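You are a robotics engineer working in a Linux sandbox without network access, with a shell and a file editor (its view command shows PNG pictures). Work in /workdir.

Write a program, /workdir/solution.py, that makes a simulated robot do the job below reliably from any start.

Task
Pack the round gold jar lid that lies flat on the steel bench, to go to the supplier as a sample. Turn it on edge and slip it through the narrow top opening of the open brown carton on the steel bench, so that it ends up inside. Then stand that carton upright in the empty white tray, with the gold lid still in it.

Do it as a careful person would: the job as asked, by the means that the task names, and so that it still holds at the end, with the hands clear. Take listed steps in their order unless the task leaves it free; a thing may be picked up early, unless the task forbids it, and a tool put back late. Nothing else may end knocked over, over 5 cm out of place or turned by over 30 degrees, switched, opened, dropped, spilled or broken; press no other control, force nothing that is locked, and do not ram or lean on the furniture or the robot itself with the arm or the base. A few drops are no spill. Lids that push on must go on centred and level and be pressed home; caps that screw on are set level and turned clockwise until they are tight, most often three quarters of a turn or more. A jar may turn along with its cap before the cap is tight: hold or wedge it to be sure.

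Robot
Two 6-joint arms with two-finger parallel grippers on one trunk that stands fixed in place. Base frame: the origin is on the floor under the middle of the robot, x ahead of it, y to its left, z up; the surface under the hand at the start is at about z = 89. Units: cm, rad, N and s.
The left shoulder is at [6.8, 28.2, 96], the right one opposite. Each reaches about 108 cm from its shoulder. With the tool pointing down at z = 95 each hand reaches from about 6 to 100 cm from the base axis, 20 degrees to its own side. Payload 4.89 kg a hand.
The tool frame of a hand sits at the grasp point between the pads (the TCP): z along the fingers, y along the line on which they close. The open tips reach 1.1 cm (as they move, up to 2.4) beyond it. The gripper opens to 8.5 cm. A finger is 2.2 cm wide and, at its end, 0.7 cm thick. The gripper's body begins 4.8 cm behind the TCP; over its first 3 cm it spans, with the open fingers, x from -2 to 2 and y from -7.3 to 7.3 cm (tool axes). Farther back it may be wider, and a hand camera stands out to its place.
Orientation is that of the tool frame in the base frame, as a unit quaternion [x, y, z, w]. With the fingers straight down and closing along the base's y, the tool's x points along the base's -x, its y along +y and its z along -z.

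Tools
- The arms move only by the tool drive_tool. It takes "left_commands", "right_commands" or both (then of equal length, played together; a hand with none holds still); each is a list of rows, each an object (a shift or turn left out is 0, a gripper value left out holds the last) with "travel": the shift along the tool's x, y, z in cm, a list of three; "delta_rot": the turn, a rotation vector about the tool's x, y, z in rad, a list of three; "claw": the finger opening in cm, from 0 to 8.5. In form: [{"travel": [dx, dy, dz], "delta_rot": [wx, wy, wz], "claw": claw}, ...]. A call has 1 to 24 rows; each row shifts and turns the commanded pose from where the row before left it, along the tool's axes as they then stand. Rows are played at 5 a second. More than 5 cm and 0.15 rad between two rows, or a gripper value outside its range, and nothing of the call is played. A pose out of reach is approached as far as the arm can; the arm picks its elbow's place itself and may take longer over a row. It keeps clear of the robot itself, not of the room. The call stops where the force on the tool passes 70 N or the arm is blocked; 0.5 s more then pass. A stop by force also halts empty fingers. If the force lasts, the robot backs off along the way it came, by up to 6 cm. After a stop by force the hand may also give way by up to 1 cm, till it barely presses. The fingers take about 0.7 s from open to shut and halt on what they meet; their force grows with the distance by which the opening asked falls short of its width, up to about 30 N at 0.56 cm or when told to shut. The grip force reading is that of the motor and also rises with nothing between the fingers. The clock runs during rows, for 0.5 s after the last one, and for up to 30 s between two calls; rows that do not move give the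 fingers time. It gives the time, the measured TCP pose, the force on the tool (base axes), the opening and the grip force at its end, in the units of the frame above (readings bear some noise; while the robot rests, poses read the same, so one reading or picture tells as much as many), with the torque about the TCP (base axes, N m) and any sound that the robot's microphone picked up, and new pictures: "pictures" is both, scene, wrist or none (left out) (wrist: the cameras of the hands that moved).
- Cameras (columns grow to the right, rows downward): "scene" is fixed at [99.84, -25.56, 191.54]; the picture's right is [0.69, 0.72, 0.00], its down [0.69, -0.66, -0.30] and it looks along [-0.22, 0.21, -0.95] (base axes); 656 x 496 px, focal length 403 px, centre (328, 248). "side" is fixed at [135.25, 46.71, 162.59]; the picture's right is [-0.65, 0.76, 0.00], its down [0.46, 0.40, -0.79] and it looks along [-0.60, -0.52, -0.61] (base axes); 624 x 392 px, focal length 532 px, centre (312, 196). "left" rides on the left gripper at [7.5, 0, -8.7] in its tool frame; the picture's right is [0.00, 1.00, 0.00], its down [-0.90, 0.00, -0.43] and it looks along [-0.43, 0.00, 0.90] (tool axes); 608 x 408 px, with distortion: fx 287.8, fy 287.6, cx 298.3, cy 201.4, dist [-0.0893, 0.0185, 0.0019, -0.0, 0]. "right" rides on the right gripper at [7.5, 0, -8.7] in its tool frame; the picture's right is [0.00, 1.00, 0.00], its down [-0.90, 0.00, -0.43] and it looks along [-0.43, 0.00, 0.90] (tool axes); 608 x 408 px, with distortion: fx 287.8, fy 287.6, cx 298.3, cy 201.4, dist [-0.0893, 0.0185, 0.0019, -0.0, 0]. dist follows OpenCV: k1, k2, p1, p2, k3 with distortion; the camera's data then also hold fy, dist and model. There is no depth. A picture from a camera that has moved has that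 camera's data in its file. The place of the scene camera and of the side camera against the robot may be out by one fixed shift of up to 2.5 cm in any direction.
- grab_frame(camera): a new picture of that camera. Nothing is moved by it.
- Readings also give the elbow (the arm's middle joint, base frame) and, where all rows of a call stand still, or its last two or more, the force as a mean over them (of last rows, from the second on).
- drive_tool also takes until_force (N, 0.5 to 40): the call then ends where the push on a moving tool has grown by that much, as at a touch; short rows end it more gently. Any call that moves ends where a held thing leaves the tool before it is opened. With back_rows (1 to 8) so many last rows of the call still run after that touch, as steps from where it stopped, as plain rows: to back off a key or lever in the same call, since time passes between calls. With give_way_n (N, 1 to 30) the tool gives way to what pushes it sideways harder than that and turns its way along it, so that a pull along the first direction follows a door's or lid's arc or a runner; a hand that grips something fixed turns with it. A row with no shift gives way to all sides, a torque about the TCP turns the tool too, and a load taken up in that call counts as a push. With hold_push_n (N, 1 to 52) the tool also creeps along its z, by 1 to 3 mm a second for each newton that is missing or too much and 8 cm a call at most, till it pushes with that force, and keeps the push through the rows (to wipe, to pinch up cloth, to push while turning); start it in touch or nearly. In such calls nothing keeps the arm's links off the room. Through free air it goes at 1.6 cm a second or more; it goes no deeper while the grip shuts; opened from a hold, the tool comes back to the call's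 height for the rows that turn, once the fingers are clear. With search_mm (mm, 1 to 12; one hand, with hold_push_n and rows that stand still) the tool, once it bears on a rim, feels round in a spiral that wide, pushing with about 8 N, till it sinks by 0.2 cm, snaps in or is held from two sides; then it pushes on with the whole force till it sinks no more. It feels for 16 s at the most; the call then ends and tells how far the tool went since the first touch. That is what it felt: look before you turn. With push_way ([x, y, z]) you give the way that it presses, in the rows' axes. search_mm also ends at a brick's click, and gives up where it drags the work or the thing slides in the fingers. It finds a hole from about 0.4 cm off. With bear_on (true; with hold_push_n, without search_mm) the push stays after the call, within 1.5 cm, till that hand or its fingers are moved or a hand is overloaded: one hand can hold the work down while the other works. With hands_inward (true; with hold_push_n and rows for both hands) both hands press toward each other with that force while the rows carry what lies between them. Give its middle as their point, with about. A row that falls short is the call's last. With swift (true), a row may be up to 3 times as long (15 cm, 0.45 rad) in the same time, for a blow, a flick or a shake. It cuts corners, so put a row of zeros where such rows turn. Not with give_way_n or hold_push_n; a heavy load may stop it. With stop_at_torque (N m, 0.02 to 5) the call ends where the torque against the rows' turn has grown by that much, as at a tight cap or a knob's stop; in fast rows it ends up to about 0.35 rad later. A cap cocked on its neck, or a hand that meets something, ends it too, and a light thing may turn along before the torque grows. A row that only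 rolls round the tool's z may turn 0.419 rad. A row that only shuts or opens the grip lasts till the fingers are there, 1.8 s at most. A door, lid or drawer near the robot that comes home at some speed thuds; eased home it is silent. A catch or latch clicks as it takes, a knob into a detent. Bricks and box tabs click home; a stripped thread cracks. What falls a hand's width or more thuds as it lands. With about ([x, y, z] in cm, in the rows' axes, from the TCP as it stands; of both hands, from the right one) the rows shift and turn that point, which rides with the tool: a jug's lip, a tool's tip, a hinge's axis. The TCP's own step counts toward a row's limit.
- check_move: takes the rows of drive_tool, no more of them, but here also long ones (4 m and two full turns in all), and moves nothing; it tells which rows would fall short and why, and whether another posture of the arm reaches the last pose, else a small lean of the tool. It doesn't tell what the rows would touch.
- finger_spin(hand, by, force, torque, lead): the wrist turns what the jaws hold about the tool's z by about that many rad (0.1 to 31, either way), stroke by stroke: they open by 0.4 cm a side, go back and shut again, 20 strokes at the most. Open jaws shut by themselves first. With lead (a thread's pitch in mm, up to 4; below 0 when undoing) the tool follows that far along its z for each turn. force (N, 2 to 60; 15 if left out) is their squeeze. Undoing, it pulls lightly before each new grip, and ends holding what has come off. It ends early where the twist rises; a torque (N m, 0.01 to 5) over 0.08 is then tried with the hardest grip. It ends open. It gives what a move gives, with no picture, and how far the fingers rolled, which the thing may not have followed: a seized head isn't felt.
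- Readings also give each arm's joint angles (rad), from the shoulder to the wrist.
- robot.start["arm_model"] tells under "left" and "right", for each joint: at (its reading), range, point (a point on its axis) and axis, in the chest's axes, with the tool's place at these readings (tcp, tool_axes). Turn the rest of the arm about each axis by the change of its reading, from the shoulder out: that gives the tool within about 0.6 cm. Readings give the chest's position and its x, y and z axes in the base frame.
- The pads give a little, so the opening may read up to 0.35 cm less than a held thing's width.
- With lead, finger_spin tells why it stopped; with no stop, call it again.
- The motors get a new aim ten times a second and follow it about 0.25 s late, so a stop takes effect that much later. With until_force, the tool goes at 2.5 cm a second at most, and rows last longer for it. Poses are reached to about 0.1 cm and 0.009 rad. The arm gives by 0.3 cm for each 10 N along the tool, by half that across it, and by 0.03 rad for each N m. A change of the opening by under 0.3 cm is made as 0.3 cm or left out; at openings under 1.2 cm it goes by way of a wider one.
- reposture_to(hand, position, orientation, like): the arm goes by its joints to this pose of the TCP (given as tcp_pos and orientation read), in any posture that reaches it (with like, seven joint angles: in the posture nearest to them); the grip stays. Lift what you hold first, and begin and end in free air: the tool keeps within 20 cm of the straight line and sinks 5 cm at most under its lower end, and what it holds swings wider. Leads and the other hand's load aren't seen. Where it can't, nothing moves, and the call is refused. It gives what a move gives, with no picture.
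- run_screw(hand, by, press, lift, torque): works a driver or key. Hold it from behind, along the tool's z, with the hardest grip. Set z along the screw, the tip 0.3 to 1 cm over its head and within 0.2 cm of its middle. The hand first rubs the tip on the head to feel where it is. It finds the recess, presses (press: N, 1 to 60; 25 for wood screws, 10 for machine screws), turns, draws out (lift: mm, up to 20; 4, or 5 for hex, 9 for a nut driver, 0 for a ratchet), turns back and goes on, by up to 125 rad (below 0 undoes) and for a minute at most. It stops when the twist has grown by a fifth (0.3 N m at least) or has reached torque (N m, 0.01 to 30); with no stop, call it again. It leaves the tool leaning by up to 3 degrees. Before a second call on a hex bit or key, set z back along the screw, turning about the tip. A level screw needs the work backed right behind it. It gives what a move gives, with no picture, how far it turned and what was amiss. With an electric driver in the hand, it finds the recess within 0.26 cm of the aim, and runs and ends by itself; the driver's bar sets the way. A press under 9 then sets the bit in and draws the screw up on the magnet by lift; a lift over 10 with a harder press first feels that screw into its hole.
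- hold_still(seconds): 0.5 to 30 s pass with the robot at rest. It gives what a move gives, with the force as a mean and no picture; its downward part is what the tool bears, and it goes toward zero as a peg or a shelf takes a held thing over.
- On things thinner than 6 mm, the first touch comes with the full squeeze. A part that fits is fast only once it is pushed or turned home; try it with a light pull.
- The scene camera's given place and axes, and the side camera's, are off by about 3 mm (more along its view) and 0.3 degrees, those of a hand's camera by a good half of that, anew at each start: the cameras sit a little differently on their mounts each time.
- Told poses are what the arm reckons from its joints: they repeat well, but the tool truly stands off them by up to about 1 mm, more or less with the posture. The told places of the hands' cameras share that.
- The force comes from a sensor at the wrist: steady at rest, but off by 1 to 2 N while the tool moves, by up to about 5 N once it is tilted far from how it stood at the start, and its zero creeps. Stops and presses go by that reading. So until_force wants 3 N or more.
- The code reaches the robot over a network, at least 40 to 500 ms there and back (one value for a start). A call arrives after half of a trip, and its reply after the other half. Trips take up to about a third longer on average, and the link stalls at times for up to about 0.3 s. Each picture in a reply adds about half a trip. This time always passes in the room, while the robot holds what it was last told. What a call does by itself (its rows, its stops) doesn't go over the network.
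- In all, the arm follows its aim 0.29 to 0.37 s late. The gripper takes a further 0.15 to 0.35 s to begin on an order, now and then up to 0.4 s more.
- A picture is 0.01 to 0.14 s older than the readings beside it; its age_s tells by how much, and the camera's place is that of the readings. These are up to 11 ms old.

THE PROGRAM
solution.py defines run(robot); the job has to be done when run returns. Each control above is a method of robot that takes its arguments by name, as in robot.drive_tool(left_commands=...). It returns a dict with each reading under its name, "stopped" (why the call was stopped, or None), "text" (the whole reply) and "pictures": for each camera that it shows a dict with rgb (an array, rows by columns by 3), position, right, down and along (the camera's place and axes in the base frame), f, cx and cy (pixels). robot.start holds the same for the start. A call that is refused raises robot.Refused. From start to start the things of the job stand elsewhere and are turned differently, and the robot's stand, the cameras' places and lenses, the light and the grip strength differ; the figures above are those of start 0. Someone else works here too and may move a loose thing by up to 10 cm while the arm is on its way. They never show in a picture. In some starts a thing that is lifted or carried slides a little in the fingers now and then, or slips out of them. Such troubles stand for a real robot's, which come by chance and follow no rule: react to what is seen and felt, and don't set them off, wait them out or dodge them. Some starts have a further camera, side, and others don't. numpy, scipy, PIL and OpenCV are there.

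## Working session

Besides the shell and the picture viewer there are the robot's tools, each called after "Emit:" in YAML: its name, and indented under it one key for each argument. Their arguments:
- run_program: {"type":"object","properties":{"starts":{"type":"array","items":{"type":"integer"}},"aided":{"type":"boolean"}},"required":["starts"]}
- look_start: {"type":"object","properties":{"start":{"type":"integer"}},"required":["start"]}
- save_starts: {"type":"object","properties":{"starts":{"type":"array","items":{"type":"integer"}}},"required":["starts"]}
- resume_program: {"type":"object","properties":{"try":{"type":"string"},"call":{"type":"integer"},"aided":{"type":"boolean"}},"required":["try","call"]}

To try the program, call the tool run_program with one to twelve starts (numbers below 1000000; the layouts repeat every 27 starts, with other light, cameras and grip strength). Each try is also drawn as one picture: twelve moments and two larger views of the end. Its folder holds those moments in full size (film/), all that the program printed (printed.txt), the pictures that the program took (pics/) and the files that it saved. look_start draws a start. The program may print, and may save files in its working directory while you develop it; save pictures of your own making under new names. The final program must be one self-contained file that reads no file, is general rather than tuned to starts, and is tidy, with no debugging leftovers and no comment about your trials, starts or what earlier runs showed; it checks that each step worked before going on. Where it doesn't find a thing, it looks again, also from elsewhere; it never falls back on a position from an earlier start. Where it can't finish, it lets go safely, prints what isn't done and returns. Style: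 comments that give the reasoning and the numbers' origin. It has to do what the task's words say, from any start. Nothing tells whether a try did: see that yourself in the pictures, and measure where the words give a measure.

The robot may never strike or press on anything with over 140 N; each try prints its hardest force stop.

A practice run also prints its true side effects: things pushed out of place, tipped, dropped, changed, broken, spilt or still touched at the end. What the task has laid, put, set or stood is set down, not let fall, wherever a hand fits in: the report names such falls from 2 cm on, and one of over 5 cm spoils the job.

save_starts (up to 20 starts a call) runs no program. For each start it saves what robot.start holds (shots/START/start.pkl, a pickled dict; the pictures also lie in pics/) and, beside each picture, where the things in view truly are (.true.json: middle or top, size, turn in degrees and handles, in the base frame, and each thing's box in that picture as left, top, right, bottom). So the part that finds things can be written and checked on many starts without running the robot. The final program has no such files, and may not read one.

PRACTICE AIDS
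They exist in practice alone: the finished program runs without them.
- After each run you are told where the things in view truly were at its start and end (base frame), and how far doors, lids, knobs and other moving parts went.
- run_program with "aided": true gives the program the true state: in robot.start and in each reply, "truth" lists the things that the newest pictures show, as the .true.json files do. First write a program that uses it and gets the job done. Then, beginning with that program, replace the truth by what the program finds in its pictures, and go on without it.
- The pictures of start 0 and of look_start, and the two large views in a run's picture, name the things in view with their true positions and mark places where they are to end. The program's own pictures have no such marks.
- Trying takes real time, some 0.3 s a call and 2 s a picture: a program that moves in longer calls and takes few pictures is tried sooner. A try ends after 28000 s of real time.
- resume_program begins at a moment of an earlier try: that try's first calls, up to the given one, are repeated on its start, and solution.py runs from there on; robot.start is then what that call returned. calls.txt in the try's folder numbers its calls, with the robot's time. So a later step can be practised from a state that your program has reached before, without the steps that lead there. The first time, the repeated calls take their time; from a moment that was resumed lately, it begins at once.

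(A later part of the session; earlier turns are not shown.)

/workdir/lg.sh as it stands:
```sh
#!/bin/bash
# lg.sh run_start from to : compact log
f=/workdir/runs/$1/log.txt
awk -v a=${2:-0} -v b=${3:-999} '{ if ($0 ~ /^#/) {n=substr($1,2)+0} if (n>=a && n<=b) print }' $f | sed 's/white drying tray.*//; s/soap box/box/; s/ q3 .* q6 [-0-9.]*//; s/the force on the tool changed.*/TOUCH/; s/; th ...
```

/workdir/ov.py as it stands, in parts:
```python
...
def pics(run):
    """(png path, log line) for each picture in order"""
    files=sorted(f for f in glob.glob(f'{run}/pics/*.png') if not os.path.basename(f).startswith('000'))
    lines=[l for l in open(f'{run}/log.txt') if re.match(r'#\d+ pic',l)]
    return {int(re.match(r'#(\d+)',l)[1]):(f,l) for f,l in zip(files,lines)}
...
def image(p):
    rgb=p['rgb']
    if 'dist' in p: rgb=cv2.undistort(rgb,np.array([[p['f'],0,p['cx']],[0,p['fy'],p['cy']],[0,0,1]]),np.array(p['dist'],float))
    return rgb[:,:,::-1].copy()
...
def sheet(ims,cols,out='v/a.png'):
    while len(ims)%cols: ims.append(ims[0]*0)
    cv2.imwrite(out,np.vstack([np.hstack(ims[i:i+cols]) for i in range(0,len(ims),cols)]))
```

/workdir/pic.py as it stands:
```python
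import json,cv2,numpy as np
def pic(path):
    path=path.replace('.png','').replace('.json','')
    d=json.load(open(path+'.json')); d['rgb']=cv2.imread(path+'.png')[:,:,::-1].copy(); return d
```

Emit:
run_program:
  starts: [300,301,302,303,304,305,306,307,308,309,310,311]

```text
start 300: the program ran to its end; ended at 376 s after 218 calls; force stops 0; side effects: none; picture: runs/018_start300/film.png
truly, at the start (base frame, cm): lid middle [78.2, 25.0, 89.7], turned -90.0 degrees; box top [62.1, 6.0, 89.4], turned -122.0 degrees; soap box middle [62.1, 6.0, 94.0], turned -122.0 degrees; white drying tray top [96.6, -27.7, 89.4], turned -41.0 degrees; soap box flap middle [65.1, 4.2, 100.7], turned to 135.0 degrees (shut 0.0, open 135.0); batch card middle [69.0, -31.0, 89.0], turned -87.0 degrees
truly, at the end (base frame, cm): lid middle [93.9, -25.7, 92.2], turned -122.0 degrees; box top [94.4, -25.5, 89.8], turned -122.0 degrees; soap box middle [94.4, -25.5, 94.4], turned -122.0 degrees; white drying tray top [96.6, -27.7, 89.4], turned -41.0 degrees; batch card middle [69.0, -31.0, 89.0], turned -87.0 degrees
truly, parts that move: soap box flap turns from 0 (shut) to 135 (open) degrees: 135 at the start, 135 to 135 on the way, 135 at the end; soap cutter handle turns from 0 (shut) to 74 (open) degrees: 74 at the start, 74 to 74 on the way, 74 at the end; eleventh wire peg turns from 0 (shut) to 360 (open) degrees: -0 at the start, -0 to -0 on the way, -0 at the end
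Setback: the lid does not go into the mouth
Setback: the lid is not between the fingers
Setback: the lid is not between the fingers
Setback: the lid is not between the fingers
Setback: the lid is not between the fingers
Setback: the lid is not between the fingers
Done: the lid is in the carton, which stands in the tray.

start 301: the program ran to its end; ended at 104 s after 58 calls; force stops 0; side effects: none; picture: runs/018_start301/film.png
truly, at the start (base frame, cm): lid middle [73.3, 15.0, 89.7], turned -90.0 degrees; box top [77.4, -7.8, 89.4], turned 41.0 degrees; soap box middle [77.4, -7.8, 94.0], turned 41.0 degrees; white drying tray top [91.0, -35.8, 89.4], turned 5.0 degrees; soap box flap middle [75.1, -5.2, 100.7], turned to 135.0 degrees (shut 0.0, open 135.0); batch card middle [64.0, -41.0, 89.0], turned -87.0 degrees
truly, at the end (base frame, cm): lid middle [87.2, -35.5, 92.2], turned -71.0 degrees; soap box middle [87.1, -35.8, 94.4], turned 41.0 degrees; white drying tray top [91.0, -35.8, 89.4], turned 5.0 degrees; batch card middle [64.0, -41.0, 89.0], turned -87.0 degrees; soap box flap middle [84.8, -33.1, 101.1], turned to 135.0 degrees (shut 0.0, open 135.0)
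truly, parts that move: soap box flap turns from 0 (shut) to 135 (open) degrees: 135 at the start, 135 to 135 on the way, 135 at the end; eleventh wire peg turns from 0 (shut) to 360 (open) degrees: -0 at the start, -0 to -0 on the way, -0 at the end; soap cutter handle turns from 0 (shut) to 74 (open) degrees: 74 at the start, 74 to 74 on the way, 74 at the end; tenth wire peg turns from 0 (shut) to 360 (open) degrees: -0 at the start, -0 to -0 on the way, -0 at the end; ninth wire peg turns from 0 (shut) to 360 (open) degrees: 0 at the start, 0 to 0 on the way, 0 at the end; eighth wire peg turns from 0 (shut) to 360 (open) degrees: -0 at the start, -0 to -0 on the way, -0 at the end; seventh wire peg turns from 0 (shut) to 360 (open) degrees: -0 at the start, -0 to -0 on the way, -0 at the end; sixth wire peg turns from 0 (shut) to 360 (open) degrees: 0 at the start, 0 to 0 on the way, 0 at the end
Done: the lid is in the carton, which stands in the tray.

start 302: the program ran to its end; ended at 97 s after 57 calls; force stops 0; side effects: none; picture: runs/018_start302/film.png
truly, at the start (base frame, cm): lid middle [70.0, 27.3, 89.7], turned -90.0 degrees; box top [63.3, 7.8, 89.4], turned 20.0 degrees; soap box middle [63.3, 7.8, 94.0], turned 20.0 degrees; white drying tray top [89.7, -22.7, 89.4], turned 174.0 degrees; soap box flap middle [62.1, 11.1, 100.7], turned to 135.0 degrees (shut 0.0, open 135.0); batch card middle [64.0, -36.0, 89.0], turned -87.0 degrees; drying tray middle [89.7, -22.7, 90.1], turned 174.0 degrees
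truly, at the end (base frame, cm): lid middle [86.1, -23.2, 92.2], turned 17.0 degrees; box top [86.2, -22.5, 89.8], turned 21.0 degrees; soap box middle [86.2, -22.5, 94.4], turned 21.0 degrees; white drying tray top [89.7, -22.7, 89.4], turned 173.0 degrees; batch card middle [64.0, -36.0, 89.0], turned -87.0 degrees
truly, parts that move: soap box flap turns from 0 (shut) to 135 (open) degrees: 135 at the start, 135 to 135 on the way, 135 at the end; eleventh wire peg turns from 0 (shut) to 360 (open) degrees: -0 at the start, -0 to -0 on the way, -0 at the end; tenth wire peg turns from 0 (shut) to 360 (open) degrees: -0 at the start, -0 to -0 on the way, -0 at the end; soap cutter handle turns from 0 (shut) to 74 (open) degrees: 74 at the start, 74 to 74 on the way, 74 at the end; ninth wire peg turns from 0 (shut) to 360 (open) degrees: 0 at the start, 0 to 0 on the way, 0 at the end; eighth wire peg turns from 0 (shut) to 360 (open) degrees: -0 at the start, -0 to -0 on the way, -0 at the end; seventh wire peg turns from 0 (shut) to 360 (open) degrees: -0 at the start, -0 to -0 on the way, -0 at the end; sixth wire peg turns from 0 (shut) to 360 (open) degrees: 0 at the start, 0 to 0 on the way, 0 at the end
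Done: the lid is in the carton, which stands in the tray.

start 303: the program ran to its end; ended at 101 s after 60 calls; force stops 0; side effects: none; picture: runs/018_start303/film.png
truly, at the start (base frame, cm): lid middle [66.2, 20.0, 89.7], turned -90.0 degrees; box top [72.2, 11.3, 89.4], turned 57.0 degrees; soap box middle [72.2, 11.3, 94.0], turned 57.0 degrees; white drying tray top [91.9, -22.0, 89.4], turned 81.0 degrees; batch card middle [64.0, -36.0, 89.0], turned -87.0 degrees; soap box flap middle [69.3, 13.2, 100.7], turned to 135.0 degrees (shut 0.0, open 135.0)
truly, at the end (base frame, cm): box top [88.8, -27.7, 89.8], turned 57.0 degrees; soap box middle [88.8, -27.7, 94.4], turned 57.0 degrees; white drying tray top [91.9, -22.0, 89.4], turned 81.0 degrees; batch card middle [64.0, -36.0, 89.0], turned -87.0 degrees
truly, parts that move: soap box flap turns from 0 (shut) to 135 (open) degrees: 135 at the start, 135 to 135 on the way, 135 at the end; eleventh wire peg turns from 0 (shut) to 360 (open) degrees: -0 at the start, -0 to -0 on the way, -0 at the end; tenth wire peg turns from 0 (shut) to 360 (open) degrees: -0 at the start, -0 to -0 on the way, -0 at the end; ninth wire peg turns from 0 (shut) to 360 (open) degrees: 0 at the start, 0 to 0 on the way, 0 at the end; soap cutter handle turns from 0 (shut) to 74 (open) degrees: 74 at the start, 74 to 74 on the way, 74 at the end
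Done: the lid is in the carton, which stands in the tray.

start 304: the program ran to its end; ended at 101 s after 57 calls; force stops 0; side effects: none; picture: runs/018_start304/film.png
truly, at the start (base frame, cm): lid middle [71.2, 20.0, 89.7], turned -90.0 degrees; box top [65.1, -3.2, 89.4], turned -89.0 degrees; soap box middle [65.1, -3.2, 94.0], turned -89.0 degrees; white drying tray top [91.7, -21.5, 89.4], turned 122.0 degrees; soap box flap middle [68.6, -3.1, 100.7], turned to 135.0 degrees (shut 0.0, open 135.0); batch card middle [69.0, -36.0, 89.0], turned -87.0 degrees
truly, at the end (base frame, cm): lid middle [89.5, -18.4, 92.2], turned -90.0 degrees; box top [90.3, -19.1, 89.8], turned -90.0 degrees; soap box middle [90.3, -19.1, 94.4], turned -90.0 degrees; white drying tray top [91.7, -21.5, 89.4], turned 122.0 degrees; batch card middle [69.0, -36.0, 89.0], turned -87.0 degrees
truly, parts that move: soap box flap turns from 0 (shut) to 135 (open) degrees: 135 at the start, 135 to 135 on the way, 135 at the end; soap cutter handle turns from 0 (shut) to 74 (open) degrees: 74 at the start, 74 to 74 on the way, 74 at the end; eleventh wire peg turns from 0 (shut) to 360 (open) degrees: -0 at the start, -0 to -0 on the way, -0 at the end; tenth wire peg turns from 0 (shut) to 360 (open) degrees: -0 at the start, -0 to -0 on the way, -0 at the end; ninth wire peg turns from 0 (shut) to 360 (open) degrees: 0 at the start, 0 to 0 on the way, 0 at the end; eighth wire peg turns from 0 (shut) to 360 (open) degrees: -0 at the start, -0 to -0 on the way, -0 at the end
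Done: the lid is in the carton, which stands in the tray.

start 305: the program ran to its end; ended at 141 s after 77 calls; force stops 0; side effects: none; picture: runs/018_start305/film.png
truly, at the start (base frame, cm): lid middle [65.0, 25.8, 89.7], turned -90.0 degrees; box top [48.6, 1.9, 89.4], turned 101.0 degrees; soap box middle [48.6, 1.9, 94.0], turned 101.0 degrees; white drying tray top [73.0, -6.6, 89.4], turned 141.0 degrees; soap box flap middle [45.2, 1.2, 100.7], turned to 135.0 degrees (shut 0.0, open 135.0); batch card middle [59.0, -36.0, 89.0], turned -87.0 degrees; drying tray middle [73.0, -6.6, 90.1], turned 141.0 degrees; soap cutter handle middle [91.5, 50.0, 104.9], turned to 74.0 degrees (shut 0.0, open 74.0)
truly, at the end (base frame, cm): lid middle [70.6, -5.8, 92.2], turned 104.0 degrees; box top [70.2, -4.9, 89.8], turned 102.0 degrees; soap box middle [70.2, -4.9, 94.4], turned 102.0 degrees; white drying tray top [73.0, -6.6, 89.4], turned 141.0 degrees; batch card middle [59.0, -36.0, 89.0], turned -87.0 degrees; soap cutter handle middle [91.5, 50.0, 104.9], turned to 74.0 degrees (shut 0.0, open 74.0)
truly, parts that move: soap box flap turns from 0 (shut) to 135 (open) degrees: 135 at the start, 135 to 135 on the way, 135 at the end; soap cutter handle turns from 0 (shut) to 74 (open) degrees: 74 at the start, 74 to 74 on the way, 74 at the end; fifth wire peg turns from 0 (shut) to 360 (open) degrees: 0 at the start, 0 to 0 on the way, 0 at the end; fourth wire peg turns from 0 (shut) to 360 (open) degrees: -0 at the start, -0 to -0 on the way, -0 at the end; third wire peg turns from 0 (shut) to 360 (open) degrees: -0 at the start, -0 to -0 on the way, -0 at the end; eleventh wire peg turns from 0 (shut) to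 360 (open) degrees: -0 at the start, -0 to -0 on the way, -0 at the end; tenth wire peg turns from 0 (shut) to 360 (open) degrees: -0 at the start, -0 to -0 on the way, -0 at the end; ninth wire peg turns from 0 (shut) to 360 (open) degrees: 0 at the start, 0 to 0 on the way, 0 at the end
Done: the lid is in the carton, which stands in the tray.

start 306: the program ran to its end; ended at 113 s after 61 calls; force stops 0; side effects: none; picture: runs/018_start306/film.png
truly, at the start (base frame, cm): lid middle [72.8, 25.0, 89.7], turned -90.0 degrees; box top [71.2, -5.6, 89.4], turned 134.0 degrees; soap box middle [71.2, -5.6, 94.0], turned 134.0 degrees; white drying tray top [100.4, -31.2, 89.4], turned 0.0 degrees; soap box flap middle [68.7, -8.0, 100.7], turned to 135.0 degrees (shut 0.0, open 135.0); batch card middle [64.0, -31.0, 89.0], turned -87.0 degrees
truly, at the end (base frame, cm): lid middle [97.5, -32.2, 92.2], turned 114.0 degrees; box top [96.3, -31.6, 89.8], turned -65.0 degrees; soap box middle [96.3, -31.6, 94.4], turned -65.0 degrees; white drying tray top [100.4, -31.2, 89.4], turned 0.0 degrees; batch card middle [64.0, -31.0, 89.0], turned -87.0 degrees
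truly, parts that move: soap box flap turns from 0 (shut) to 135 (open) degrees: 135 at the start, 135 to 135 on the way, 135 at the end; soap cutter handle turns from 0 (shut) to 74 (open) degrees: 74 at the start, 74 to 74 on the way, 74 at the end; eleventh wire peg turns from 0 (shut) to 360 (open) degrees: -0 at the start, -0 to -0 on the way, -0 at the end; tenth wire peg turns from 0 (shut) to 360 (open) degrees: -0 at the start, -0 to -0 on the way, -0 at the end; ninth wire peg turns from 0 (shut) to 360 (open) degrees: 0 at the start, 0 to 0 on the way, 0 at the end; fifth wire peg turns from 0 (shut) to 360 (open) degrees: 0 at the start, 0 to 0 on the way, 0 at the end
Done: the lid is in the carton, which stands in the tray.

start 307: the program ran to its end; ended at 108 s after 57 calls; force stops 0; side effects: none; picture: runs/018_start307/film.png
truly, at the start (base frame, cm): lid middle [78.7, 20.0, 89.7], turned -90.0 degrees; box top [56.9, 5.7, 89.4], turned 122.0 degrees; soap box middle [56.9, 5.7, 94.0], turned 122.0 degrees; white drying tray top [99.6, -20.9, 89.4], turned -9.0 degrees; soap box flap middle [53.9, 3.9, 100.7], turned to 135.0 degrees (shut 0.0, open 135.0); batch card middle [69.0, -36.0, 89.0], turned -87.0 degrees
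truly, at the end (base frame, cm): lid middle [92.5, -20.8, 92.2], turned 61.0 degrees; soap box middle [92.8, -19.9, 94.4], turned -119.0 degrees; white drying tray top [99.6, -20.9, 89.4], turned -9.0 degrees; batch card middle [69.0, -36.0, 89.0], turned -87.0 degrees
truly, parts that move: soap box flap turns from 0 (shut) to 135 (open) degrees: 135 at the start, 135 to 135 on the way, 135 at the end; soap cutter handle turns from 0 (shut) to 74 (open) degrees: 74 at the start, 74 to 74 on the way, 74 at the end
Done: the lid is in the carton, which stands in the tray.

start 308: the program ran to its end; ended at 150 s after 78 calls; force stops 0; side effects: none; picture: runs/018_start308/film.png
truly, at the start (base frame, cm): lid middle [75.0, 18.6, 89.7], turned -90.0 degrees; box top [77.2, -0.4, 89.4], turned -5.0 degrees; soap box middle [77.2, -0.4, 94.0], turned -5.0 degrees; white drying tray top [95.2, -42.0, 89.4], turned 8.0 degrees; batch card middle [69.0, -41.0, 89.0], turned -87.0 degrees; soap box flap middle [77.5, 3.0, 100.7], turned to 135.0 degrees (shut 0.0, open 135.0)
truly, at the end (base frame, cm): box top [92.3, -43.1, 89.8], turned -27.0 degrees; soap box middle [92.3, -43.1, 94.4], turned -27.0 degrees; white drying tray top [95.2, -42.0, 89.4], turned 8.0 degrees; batch card middle [69.0, -41.0, 89.0], turned -87.0 degrees
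truly, parts that move: soap box flap turns from 0 (shut) to 135 (open) degrees: 135 at the start, 135 to 135 on the way, 135 at the end; eleventh wire peg turns from 0 (shut) to 360 (open) degrees: -0 at the start, -0 to -0 on the way, -0 at the end; soap cutter handle turns from 0 (shut) to 74 (open) degrees: 74 at the start, 74 to 74 on the way, 74 at the end; tenth wire peg turns from 0 (shut) to 360 (open) degrees: -0 at the start, -0 to -0 on the way, -0 at the end; ninth wire peg turns from 0 (shut) to 360 (open) degrees: 0 at the start, 0 to 0 on the way, 0 at the end; eighth wire peg turns from 0 (shut) to 360 (open) degrees: -0 at the start, -0 to -0 on the way, -0 at the end
Done: the lid is in the carton, which stands in the tray.

start 309: the program ran to its end; ended at 104 s after 57 calls; force stops 0; side effects: none; picture: runs/018_start309/film.png
truly, at the start (base frame, cm): lid middle [75.0, 20.4, 89.7], turned -90.0 degrees; box top [58.4, -14.9, 89.4], turned 87.0 degrees; soap box middle [58.4, -14.9, 94.0], turned 87.0 degrees; white drying tray top [82.4, -4.5, 89.4], turned 12.0 degrees; soap box flap middle [54.9, -14.7, 100.7], turned to 135.0 degrees (shut 0.0, open 135.0); batch card middle [69.0, -41.0, 89.0], turned -87.0 degrees; drying tray middle [82.4, -4.5, 90.1], turned 12.0 degrees
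truly, at the end (base frame, cm): lid middle [78.4, -6.3, 92.2], turned 86.0 degrees; box top [78.7, -5.8, 89.8], turned 87.0 degrees; soap box middle [78.7, -5.8, 94.4], turned 87.0 degrees; white drying tray top [82.4, -4.5, 89.4], turned 12.0 degrees; batch card middle [69.0, -41.0, 89.0], turned -87.0 degrees
truly, parts that move: soap box flap turns from 0 (shut) to 135 (open) degrees: 135 at the start, 135 to 135 on the way, 135 at the end; soap cutter handle turns from 0 (shut) to 74 (open) degrees: 74 at the start, 74 to 74 on the way, 74 at the end; eleventh wire peg turns from 0 (shut) to 360 (open) degrees: -0 at the start, -0 to -0 on the way, -0 at the end; tenth wire peg turns from 0 (shut) to 360 (open) degrees: -0 at the start, -0 to -0 on the way, -0 at the end; ninth wire peg turns from 0 (shut) to 360 (open) degrees: 0 at the start, 0 to 0 on the way, 0 at the end; eighth wire peg turns from 0 (shut) to 360 (open) degrees: -0 at the start, -0 to -0 on the way, -0 at the end
Done: the lid is in the carton, which stands in the tray.

start 310: the program ran to its end; ended at 159 s after 86 calls; force stops 0; side effects: none; picture: runs/018_start310/film.png
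truly, at the start (base frame, cm): lid middle [70.0, 26.4, 89.7], turned -90.0 degrees; box top [54.5, 22.3, 89.4], turned -40.0 degrees; soap box middle [54.5, 22.3, 94.0], turned -40.0 degrees; white drying tray top [88.2, -29.7, 89.4], turned -6.0 degrees; soap box flap middle [56.7, 25.0, 100.7], turned to 135.0 degrees (shut 0.0, open 135.0); batch card middle [64.0, -36.0, 89.0], turned -87.0 degrees
truly, at the end (base frame, cm): lid middle [85.0, -29.9, 92.2], turned 101.0 degrees; box top [84.8, -29.3, 89.8], turned -80.0 degrees; soap box middle [84.8, -29.3, 94.4], turned -80.0 degrees; white drying tray top [88.2, -29.7, 89.4], turned -6.0 degrees; batch card middle [64.0, -36.0, 89.0], turned -87.0 degrees
truly, parts that move: soap box flap turns from 0 (shut) to 135 (open) degrees: 135 at the start, 135 to 135 on the way, 135 at the end; soap cutter handle turns from 0 (shut) to 74 (open) degrees: 74 at the start, 74 to 74 on the way, 74 at the end; eleventh wire peg turns from 0 (shut) to 360 (open) degrees: -0 at the start, -0 to -0 on the way, -0 at the end; ninth wire peg turns from 0 (shut) to 360 (open) degrees: 0 at the start, 0 to 0 on the way, 0 at the end; eighth wire peg turns from 0 (shut) to 360 (open) degrees: -0 at the start, -0 to -0 on the way, -0 at the end; seventh wire peg turns from 0 (shut) to 360 (open) degrees: -0 at the start, -0 to -0 on the way, -0 at the end; sixth wire peg turns from 0 (shut) to 360 (open) degrees: 0 at the start, 0 to 0 on the way, 0 at the end; fifth wire peg turns from 0 (shut) to 360 (open) degrees: 0 at the start, 0 to 0 on the way, 0 at the end
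Setback: the lid is not between the fingers
Done: the lid is in the carton, which stands in the tray.

start 311: the program ran to its end; ended at 343 s after 212 calls; force stops 0; side effects: none; picture: runs/018_start311/film.png
truly, at the start (base frame, cm): lid middle [67.9, 20.0, 89.7], turned -90.0 degrees; box top [48.9, 19.3, 89.4], turned 109.0 degrees; soap box middle [48.9, 19.3, 94.0], turned 109.0 degrees; white drying tray top [68.3, -9.3, 89.4], turned -129.0 degrees; soap box flap middle [45.6, 18.2, 100.7], turned to 135.0 degrees (shut 0.0, open 135.0); drying tray middle [68.3, -9.3, 90.1], turned -129.0 degrees; batch card middle [59.0, -36.0, 89.0], turned -87.0 degrees
truly, at the end (base frame, cm): lid middle [68.1, -9.4, 92.1], turned -49.0 degrees; box top [68.4, -9.5, 89.8], turned 130.0 degrees; soap box middle [68.4, -9.5, 94.4], turned 130.0 degrees; white drying tray top [68.3, -9.3, 89.4], turned -129.0 degrees; batch card middle [59.0, -36.0, 89.0], turned -87.0 degrees; soap cutter handle middle [91.4, 50.0, 104.9], turned to 74.0 degrees (shut 0.0, open 74.0); soap box flap middle [65.2, -12.1, 99.9], turned to 170.0 degrees (shut 0.0, open 135.0)
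truly, parts that move: soap box flap turns from 0 (shut) to 135 (open) degrees: 135 at the start, 135 to 170 on the way, 170 at the end; soap cutter handle turns from 0 (shut) to 74 (open) degrees: 74 at the start, 74 to 74 on the way, 74 at the end; eleventh wire peg turns from 0 (shut) to 360 (open) degrees: -0 at the start, -0 to -0 on the way, -0 at the end; tenth wire peg turns from 0 (shut) to 360 (open) degrees: -0 at the start, -0 to -0 on the way, -0 at the end; ninth wire peg turns from 0 (shut) to 360 (open) degrees: 0 at the start, 0 to 0 on the way, 0 at the end; eighth wire peg turns from 0 (shut) to 360 (open) degrees: -0 at the start, -0 to -0 on the way, -0 at the end; sixth wire peg turns from 0 (shut) to 360 (open) degrees: 0 at the start, 0 to 0 on the way, 0 at the end; fifth wire peg turns from 0 (shut) to 360 (open) degrees: 0 at the start, 0 to 0 on the way, 0 at the end
Setback: things are not where they should be to put the lid in
Setback: the lid does not go into the mouth
Setback: the lid is not between the fingers
Done: the lid is in the carton, which stands in the tray.
```

```bash
cd /workdir && F='find_tray\|find_cutter\|pic \(scene\|side\|right\)'; ./lg.sh 018_start311 20 62 | grep -v "$F" | sed 's/pic left/L/' | cut -c1-110 | tr '\n' '|' | sed 's/|    /  /g' | tr '|' '\n'; for s in 303 308; do grep "find_carton" runs/018_start$s/log.txt | tail -3 | cut -c1-80; done
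```

```text
#20 t35.7 left n9 p[67.87, 18.67, 92.43] o4.68 g39.6 F[-0.6, 0.6, 1.2]  stopped in row 8 (left hand): TOUCH
#21 t37.5 left n3 p[67.87, 18.67, 92.43] o5.76 g0.0 F[-0.7, 0.6, 1.2]   
#22 t39.4 left n6 p[67.93, 19.97, 91.55] o5.76 g0.0 F[0.0, -0.3, 0.2]   
#23 L  find_lid_on_edge [67.91, 19.85, 89.0] shift 0.20 true 
#24 t40.8 left n1 p[67.93, 19.89, 91.58] o5.76 g0.0 F[0.4, 0.3, 0.6]   
#25 t43.1 left n3 p[67.92, 19.88, 91.57] o4.68 g40.6 F[0.4, 0.2, 0.8]   
#26 t44.5 left n3 p[67.89, 19.88, 97.52] o4.68 g40.5 F[0.2, 0.1, -0.1]   
>> put the lid in 2 ('left', 'side 1.0', 'pitch 0.0', 'ease 3.5')
#27 t47.5 left n11 p[48.67, 19.18, 108.2] o4.68 g35.6 F[0.5, 0.2, 0.2]   
#28 L  find_carton [48.97, 19.19, 99.0] y109 f0.53 gold 8.63 
#29 t49.3 left n2 p[48.98, 19.16, 104.44] o4.64 g35.0 F[-0.2, 0.5, 0.5]   
#30 L  find_carton [48.95, 19.19, 99.0] y109 f0.60 gold 16.10 
#31 t52.2 left n7 p[48.92, 19.23, 101.38] o4.64 g35.7 F[0.4, -0.3, 1.5]   
#32 L  find_carton [48.02, 18.85, 99.0] y109 f0.49 gold 15.85 
#33 t54.6 left n4 p[48.97, 19.25, 109.26] o4.64 g34.3 F[0.4, 0.3, -0.3]   
>> put the lid in 2 ('left', 'side 1.0', 'pitch 0.0', 'ease 3.5')
#34 t55.5 left n1 p[48.0, 18.92, 108.36] o4.64 g34.4 F[0.0, 0.1, 0.4]   
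#35 L  find_carton [48.47, 19.05, 99.0] y109 f0.41 gold 12.88 
#36 t57.5 left n2 p[48.47, 18.95, 104.28] o4.64 g33.8 F[-0.2, -0.1, 1.1]   
#37 L  find_carton [48.47, 18.97, 99.0] y108 f0.41 gold 17.16 
#38 t60.0 left n6 p[48.47, 18.95, 101.33] o4.64 g33.9 F[0.3, 0.2, 1.5]   
#39 L  find_carton [45.08, 17.87, 99.0] y-72 f0.35 gold 3.95 
#40 t62.6 left n5 p[48.41, 18.97, 109.35] o4.64 g34.1 F[0.0, 0.5, -0.1]   
>> put the lid in 2 ('left', 'side -1.0', 'pitch 0.0', 'ease 3.5')
#41 t63.8 left n2 p[45.14, 17.91, 108.3] o4.64 g33.9 F[0.6, 0.1, 0.1]   
#42 L  find_carton None  find_carton None  find_carton None
#45 L  find_carton None  find_carton [46.94, 20.0, 99.0] y113 f0.39 gold 0.00 
!! SETBACK things are not where they should be to put the lid in  find_carton None  find_carton None
#49 L  find_carton None  find_carton [46.98, 20.11, 99.0] y113 f0.39 gold 0.00 
#51 t71.1 left n5 p[45.13, 17.93, 115.32] o4.64 g34.0 F[0.1, 0.0, -0.1]   
#52 t74.3 left n12 p[67.87, 19.97, 95.86] o4.64 g34.2 F[0.8, 0.5, 0.6]   
#53 t78.4 left n18 p[67.87, 20.01, 91.43] o4.64 g33.7 F[0.7, 0.6, 1.8]  stopped in row 17 (left hand): TOUCH
#54 t80.4 left n3 p[67.87, 20.0, 91.43] o8.52 g0.1 F[1.2, 0.3, 0.8]   
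#55 t81.7 left n3 p[67.86, 20.0, 91.43] o8.52 g0.0 F[1.1, 0.5, 0.5]   
#56 t83.3 left n4 p[67.86, 20.03, 98.48] o8.52 g0.0 F[0.9, 0.3, 0.4]   
#57 t87.7 left n18 p[53.93, 45.01, 127.89] o8.52 g0.1 F[0.5, 0.3, -0.1]   
#60 L  find_carton [48.21, 18.95, 99.0] y110 f0.54 gold 0.00   find_lid [67.3, 20.3, 89.0] 
>> look into the carton 82 ('left', 'ease 3.5')
#62 t94.2 left n9 p[49.78, 12.94, 108.37] o8.52 g0.1 F[0.0, -0.2, 0.5]   
    find_carton [72.12, 11.44, 99.0] y57 f0.54 gold 0.03  0.4s
    find_carton [88.81, -27.7, 99.4] y57 f0.62 gold 3.09  0.2s
    find_carton [88.98, -26.8, 99.4] y57 f0.52 gold 0.00  0.3s
    find_carton [92.44, -42.97, 99.4] y-26 f0.60 gold 0.04  0.4s
    find_carton [91.91, -44.59, 99.4] y-25 f0.54 gold 0.00  0.2s
    find_carton [91.95, -44.62, 99.4] y-25 f0.54 gold 0.00  0.4s
```

```bash
cd /workdir && cat > shw.py <<'EOF'
from ov import *
# shw.py cols run:n run:n ...
ims=[]
for a in sys.argv[2:]:
    run,ns=a.split(':'); P=pics('runs/'+run)
    for n in ns.split(','):
        im=cv2.resize(image(pic(P[int(n)][0])),(456,306)); cv2.putText(im,f'{run[-3:]} #{n}',(5,18),0,.6,(0,0,255),2); ims.append(im)
sheet(ims,int(sys.argv[1]))
EOF
grep -n "pic\|gold" runs/018_start308/log.txt | tail -32 | grep -B1 "gold 0.04" | cut -c1-60; ./lg.sh 018_start300 22 44 | grep -v 'find_tray\|find_cutter\|pic \(scene\|side\|right\)' | sed 's/pic left/L/' | cut -c1-100 | tr '\n' '|' | sed 's/|    /  /g' | tr '|' '\n'; python3 shw.py 3 018_start311:23,28,30,32,35,39
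```

```text
77:#53 pic right
78:    find_carton [92.44, -42.97, 99.4] y-26 f0.60 gold 0.0
#22 t38.8 left n18 p[78.29, 23.47, 93.99] o4.74 g25.2 F[-0.4, 0.5, -0.3]   
#23 t41.1 left n9 p[78.35, 23.41, 92.21] o4.74 g25.7 F[-0.8, 0.2, 1.3]  stopped in row 9 (left hand)
#24 t42.8 left n3 p[78.35, 23.41, 92.21] o5.73 g0.0 F[-0.5, 0.4, 0.2]   
#25 t44.6 left n6 p[78.0, 24.77, 91.57] o5.73 g0.1 F[0.3, 0.0, 0.5]   
#26 L  find_lid_on_edge [78.08, 24.6, 89.0] shift 0.20 true 
#27 t45.8 left n1 p[78.05, 24.64, 91.44] o5.73 g0.1 F[-0.5, 0.3, 0.9]   
#28 t48.0 left n3 p[78.05, 24.63, 91.44] o4.64 g25.5 F[-0.4, 0.4, 0.9]   
#29 t49.5 left n4 p[78.16, 24.58, 97.58] o4.64 g25.7 F[0.1, 0.5, 0.2]   
>> put the lid in 2 ('left', 'side -1.0', 'pitch 0.0', 'ease 3.5')
#30 t55.0 left n24 p[62.87, 6.97, 108.27] o4.67 g25.9 F[0.1, 0.5, -0.2]   
#31 t55.8 left n1 p[62.26, 6.14, 108.33] o4.67 g25.7 F[0.1, 0.6, 0.3]   
#32 L  find_carton [61.99, 6.16, 99.0] y-121 f0.60 gold 0.00 
#33 t57.4 left n2 p[61.91, 6.14, 104.31] o4.67 g25.2 F[-0.5, -0.5, 0.8]   
#34 L  find_carton [62.01, 6.16, 99.0] y-122 f0.56 gold 2.99 
#35 t59.6 left n6 p[62.08, 6.11, 101.83] o4.67 g25.7 F[-0.4, -0.2, 0.7]  stopped in row 6 (left hand
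#36 t61.3 left n4 p[61.92, 6.17, 109.3] o4.67 g25.8 F[-0.2, 0.4, -0.1]   
>> put the lid in 2 ('left', 'side -1.0', 'pitch 0.0', 'ease 3.5')
#37 t62.2 left n1 p[62.06, 6.16, 108.34] o4.67 g25.6 F[-0.3, 0.4, 0.3]   
#38 L  find_carton [62.06, 6.18, 99.0] y-122 f0.61 gold 0.00 
#39 t63.8 left n2 p[62.02, 6.25, 104.38] o4.67 g26.2 F[-0.3, -0.5, 0.8]   
#40 L  find_carton [62.01, 6.16, 99.0] y-122 f0.54 gold 1.70 
#41 t65.9 left n7 p[62.1, 6.14, 102.37] o4.67 g25.9 F[-0.2, 0.1, 1.0]  stopped in row 7 (left hand):
#42 t67.3 left n4 p[61.99, 6.13, 109.35] o4.67 g26.1 F[-0.2, 0.7, -0.1]   
>> put the lid in 2 ('left', 'side -1.0', 'pitch 0.0', 'ease 3.5')
#43 t68.2 left n1 p[61.98, 6.15, 108.3] o4.67 g26.2 F[-0.8, 0.4, 0.4]   
#44 L  find_carton [62.04, 6.16, 99.0] y-122 f0.60 gold 0.00 
```

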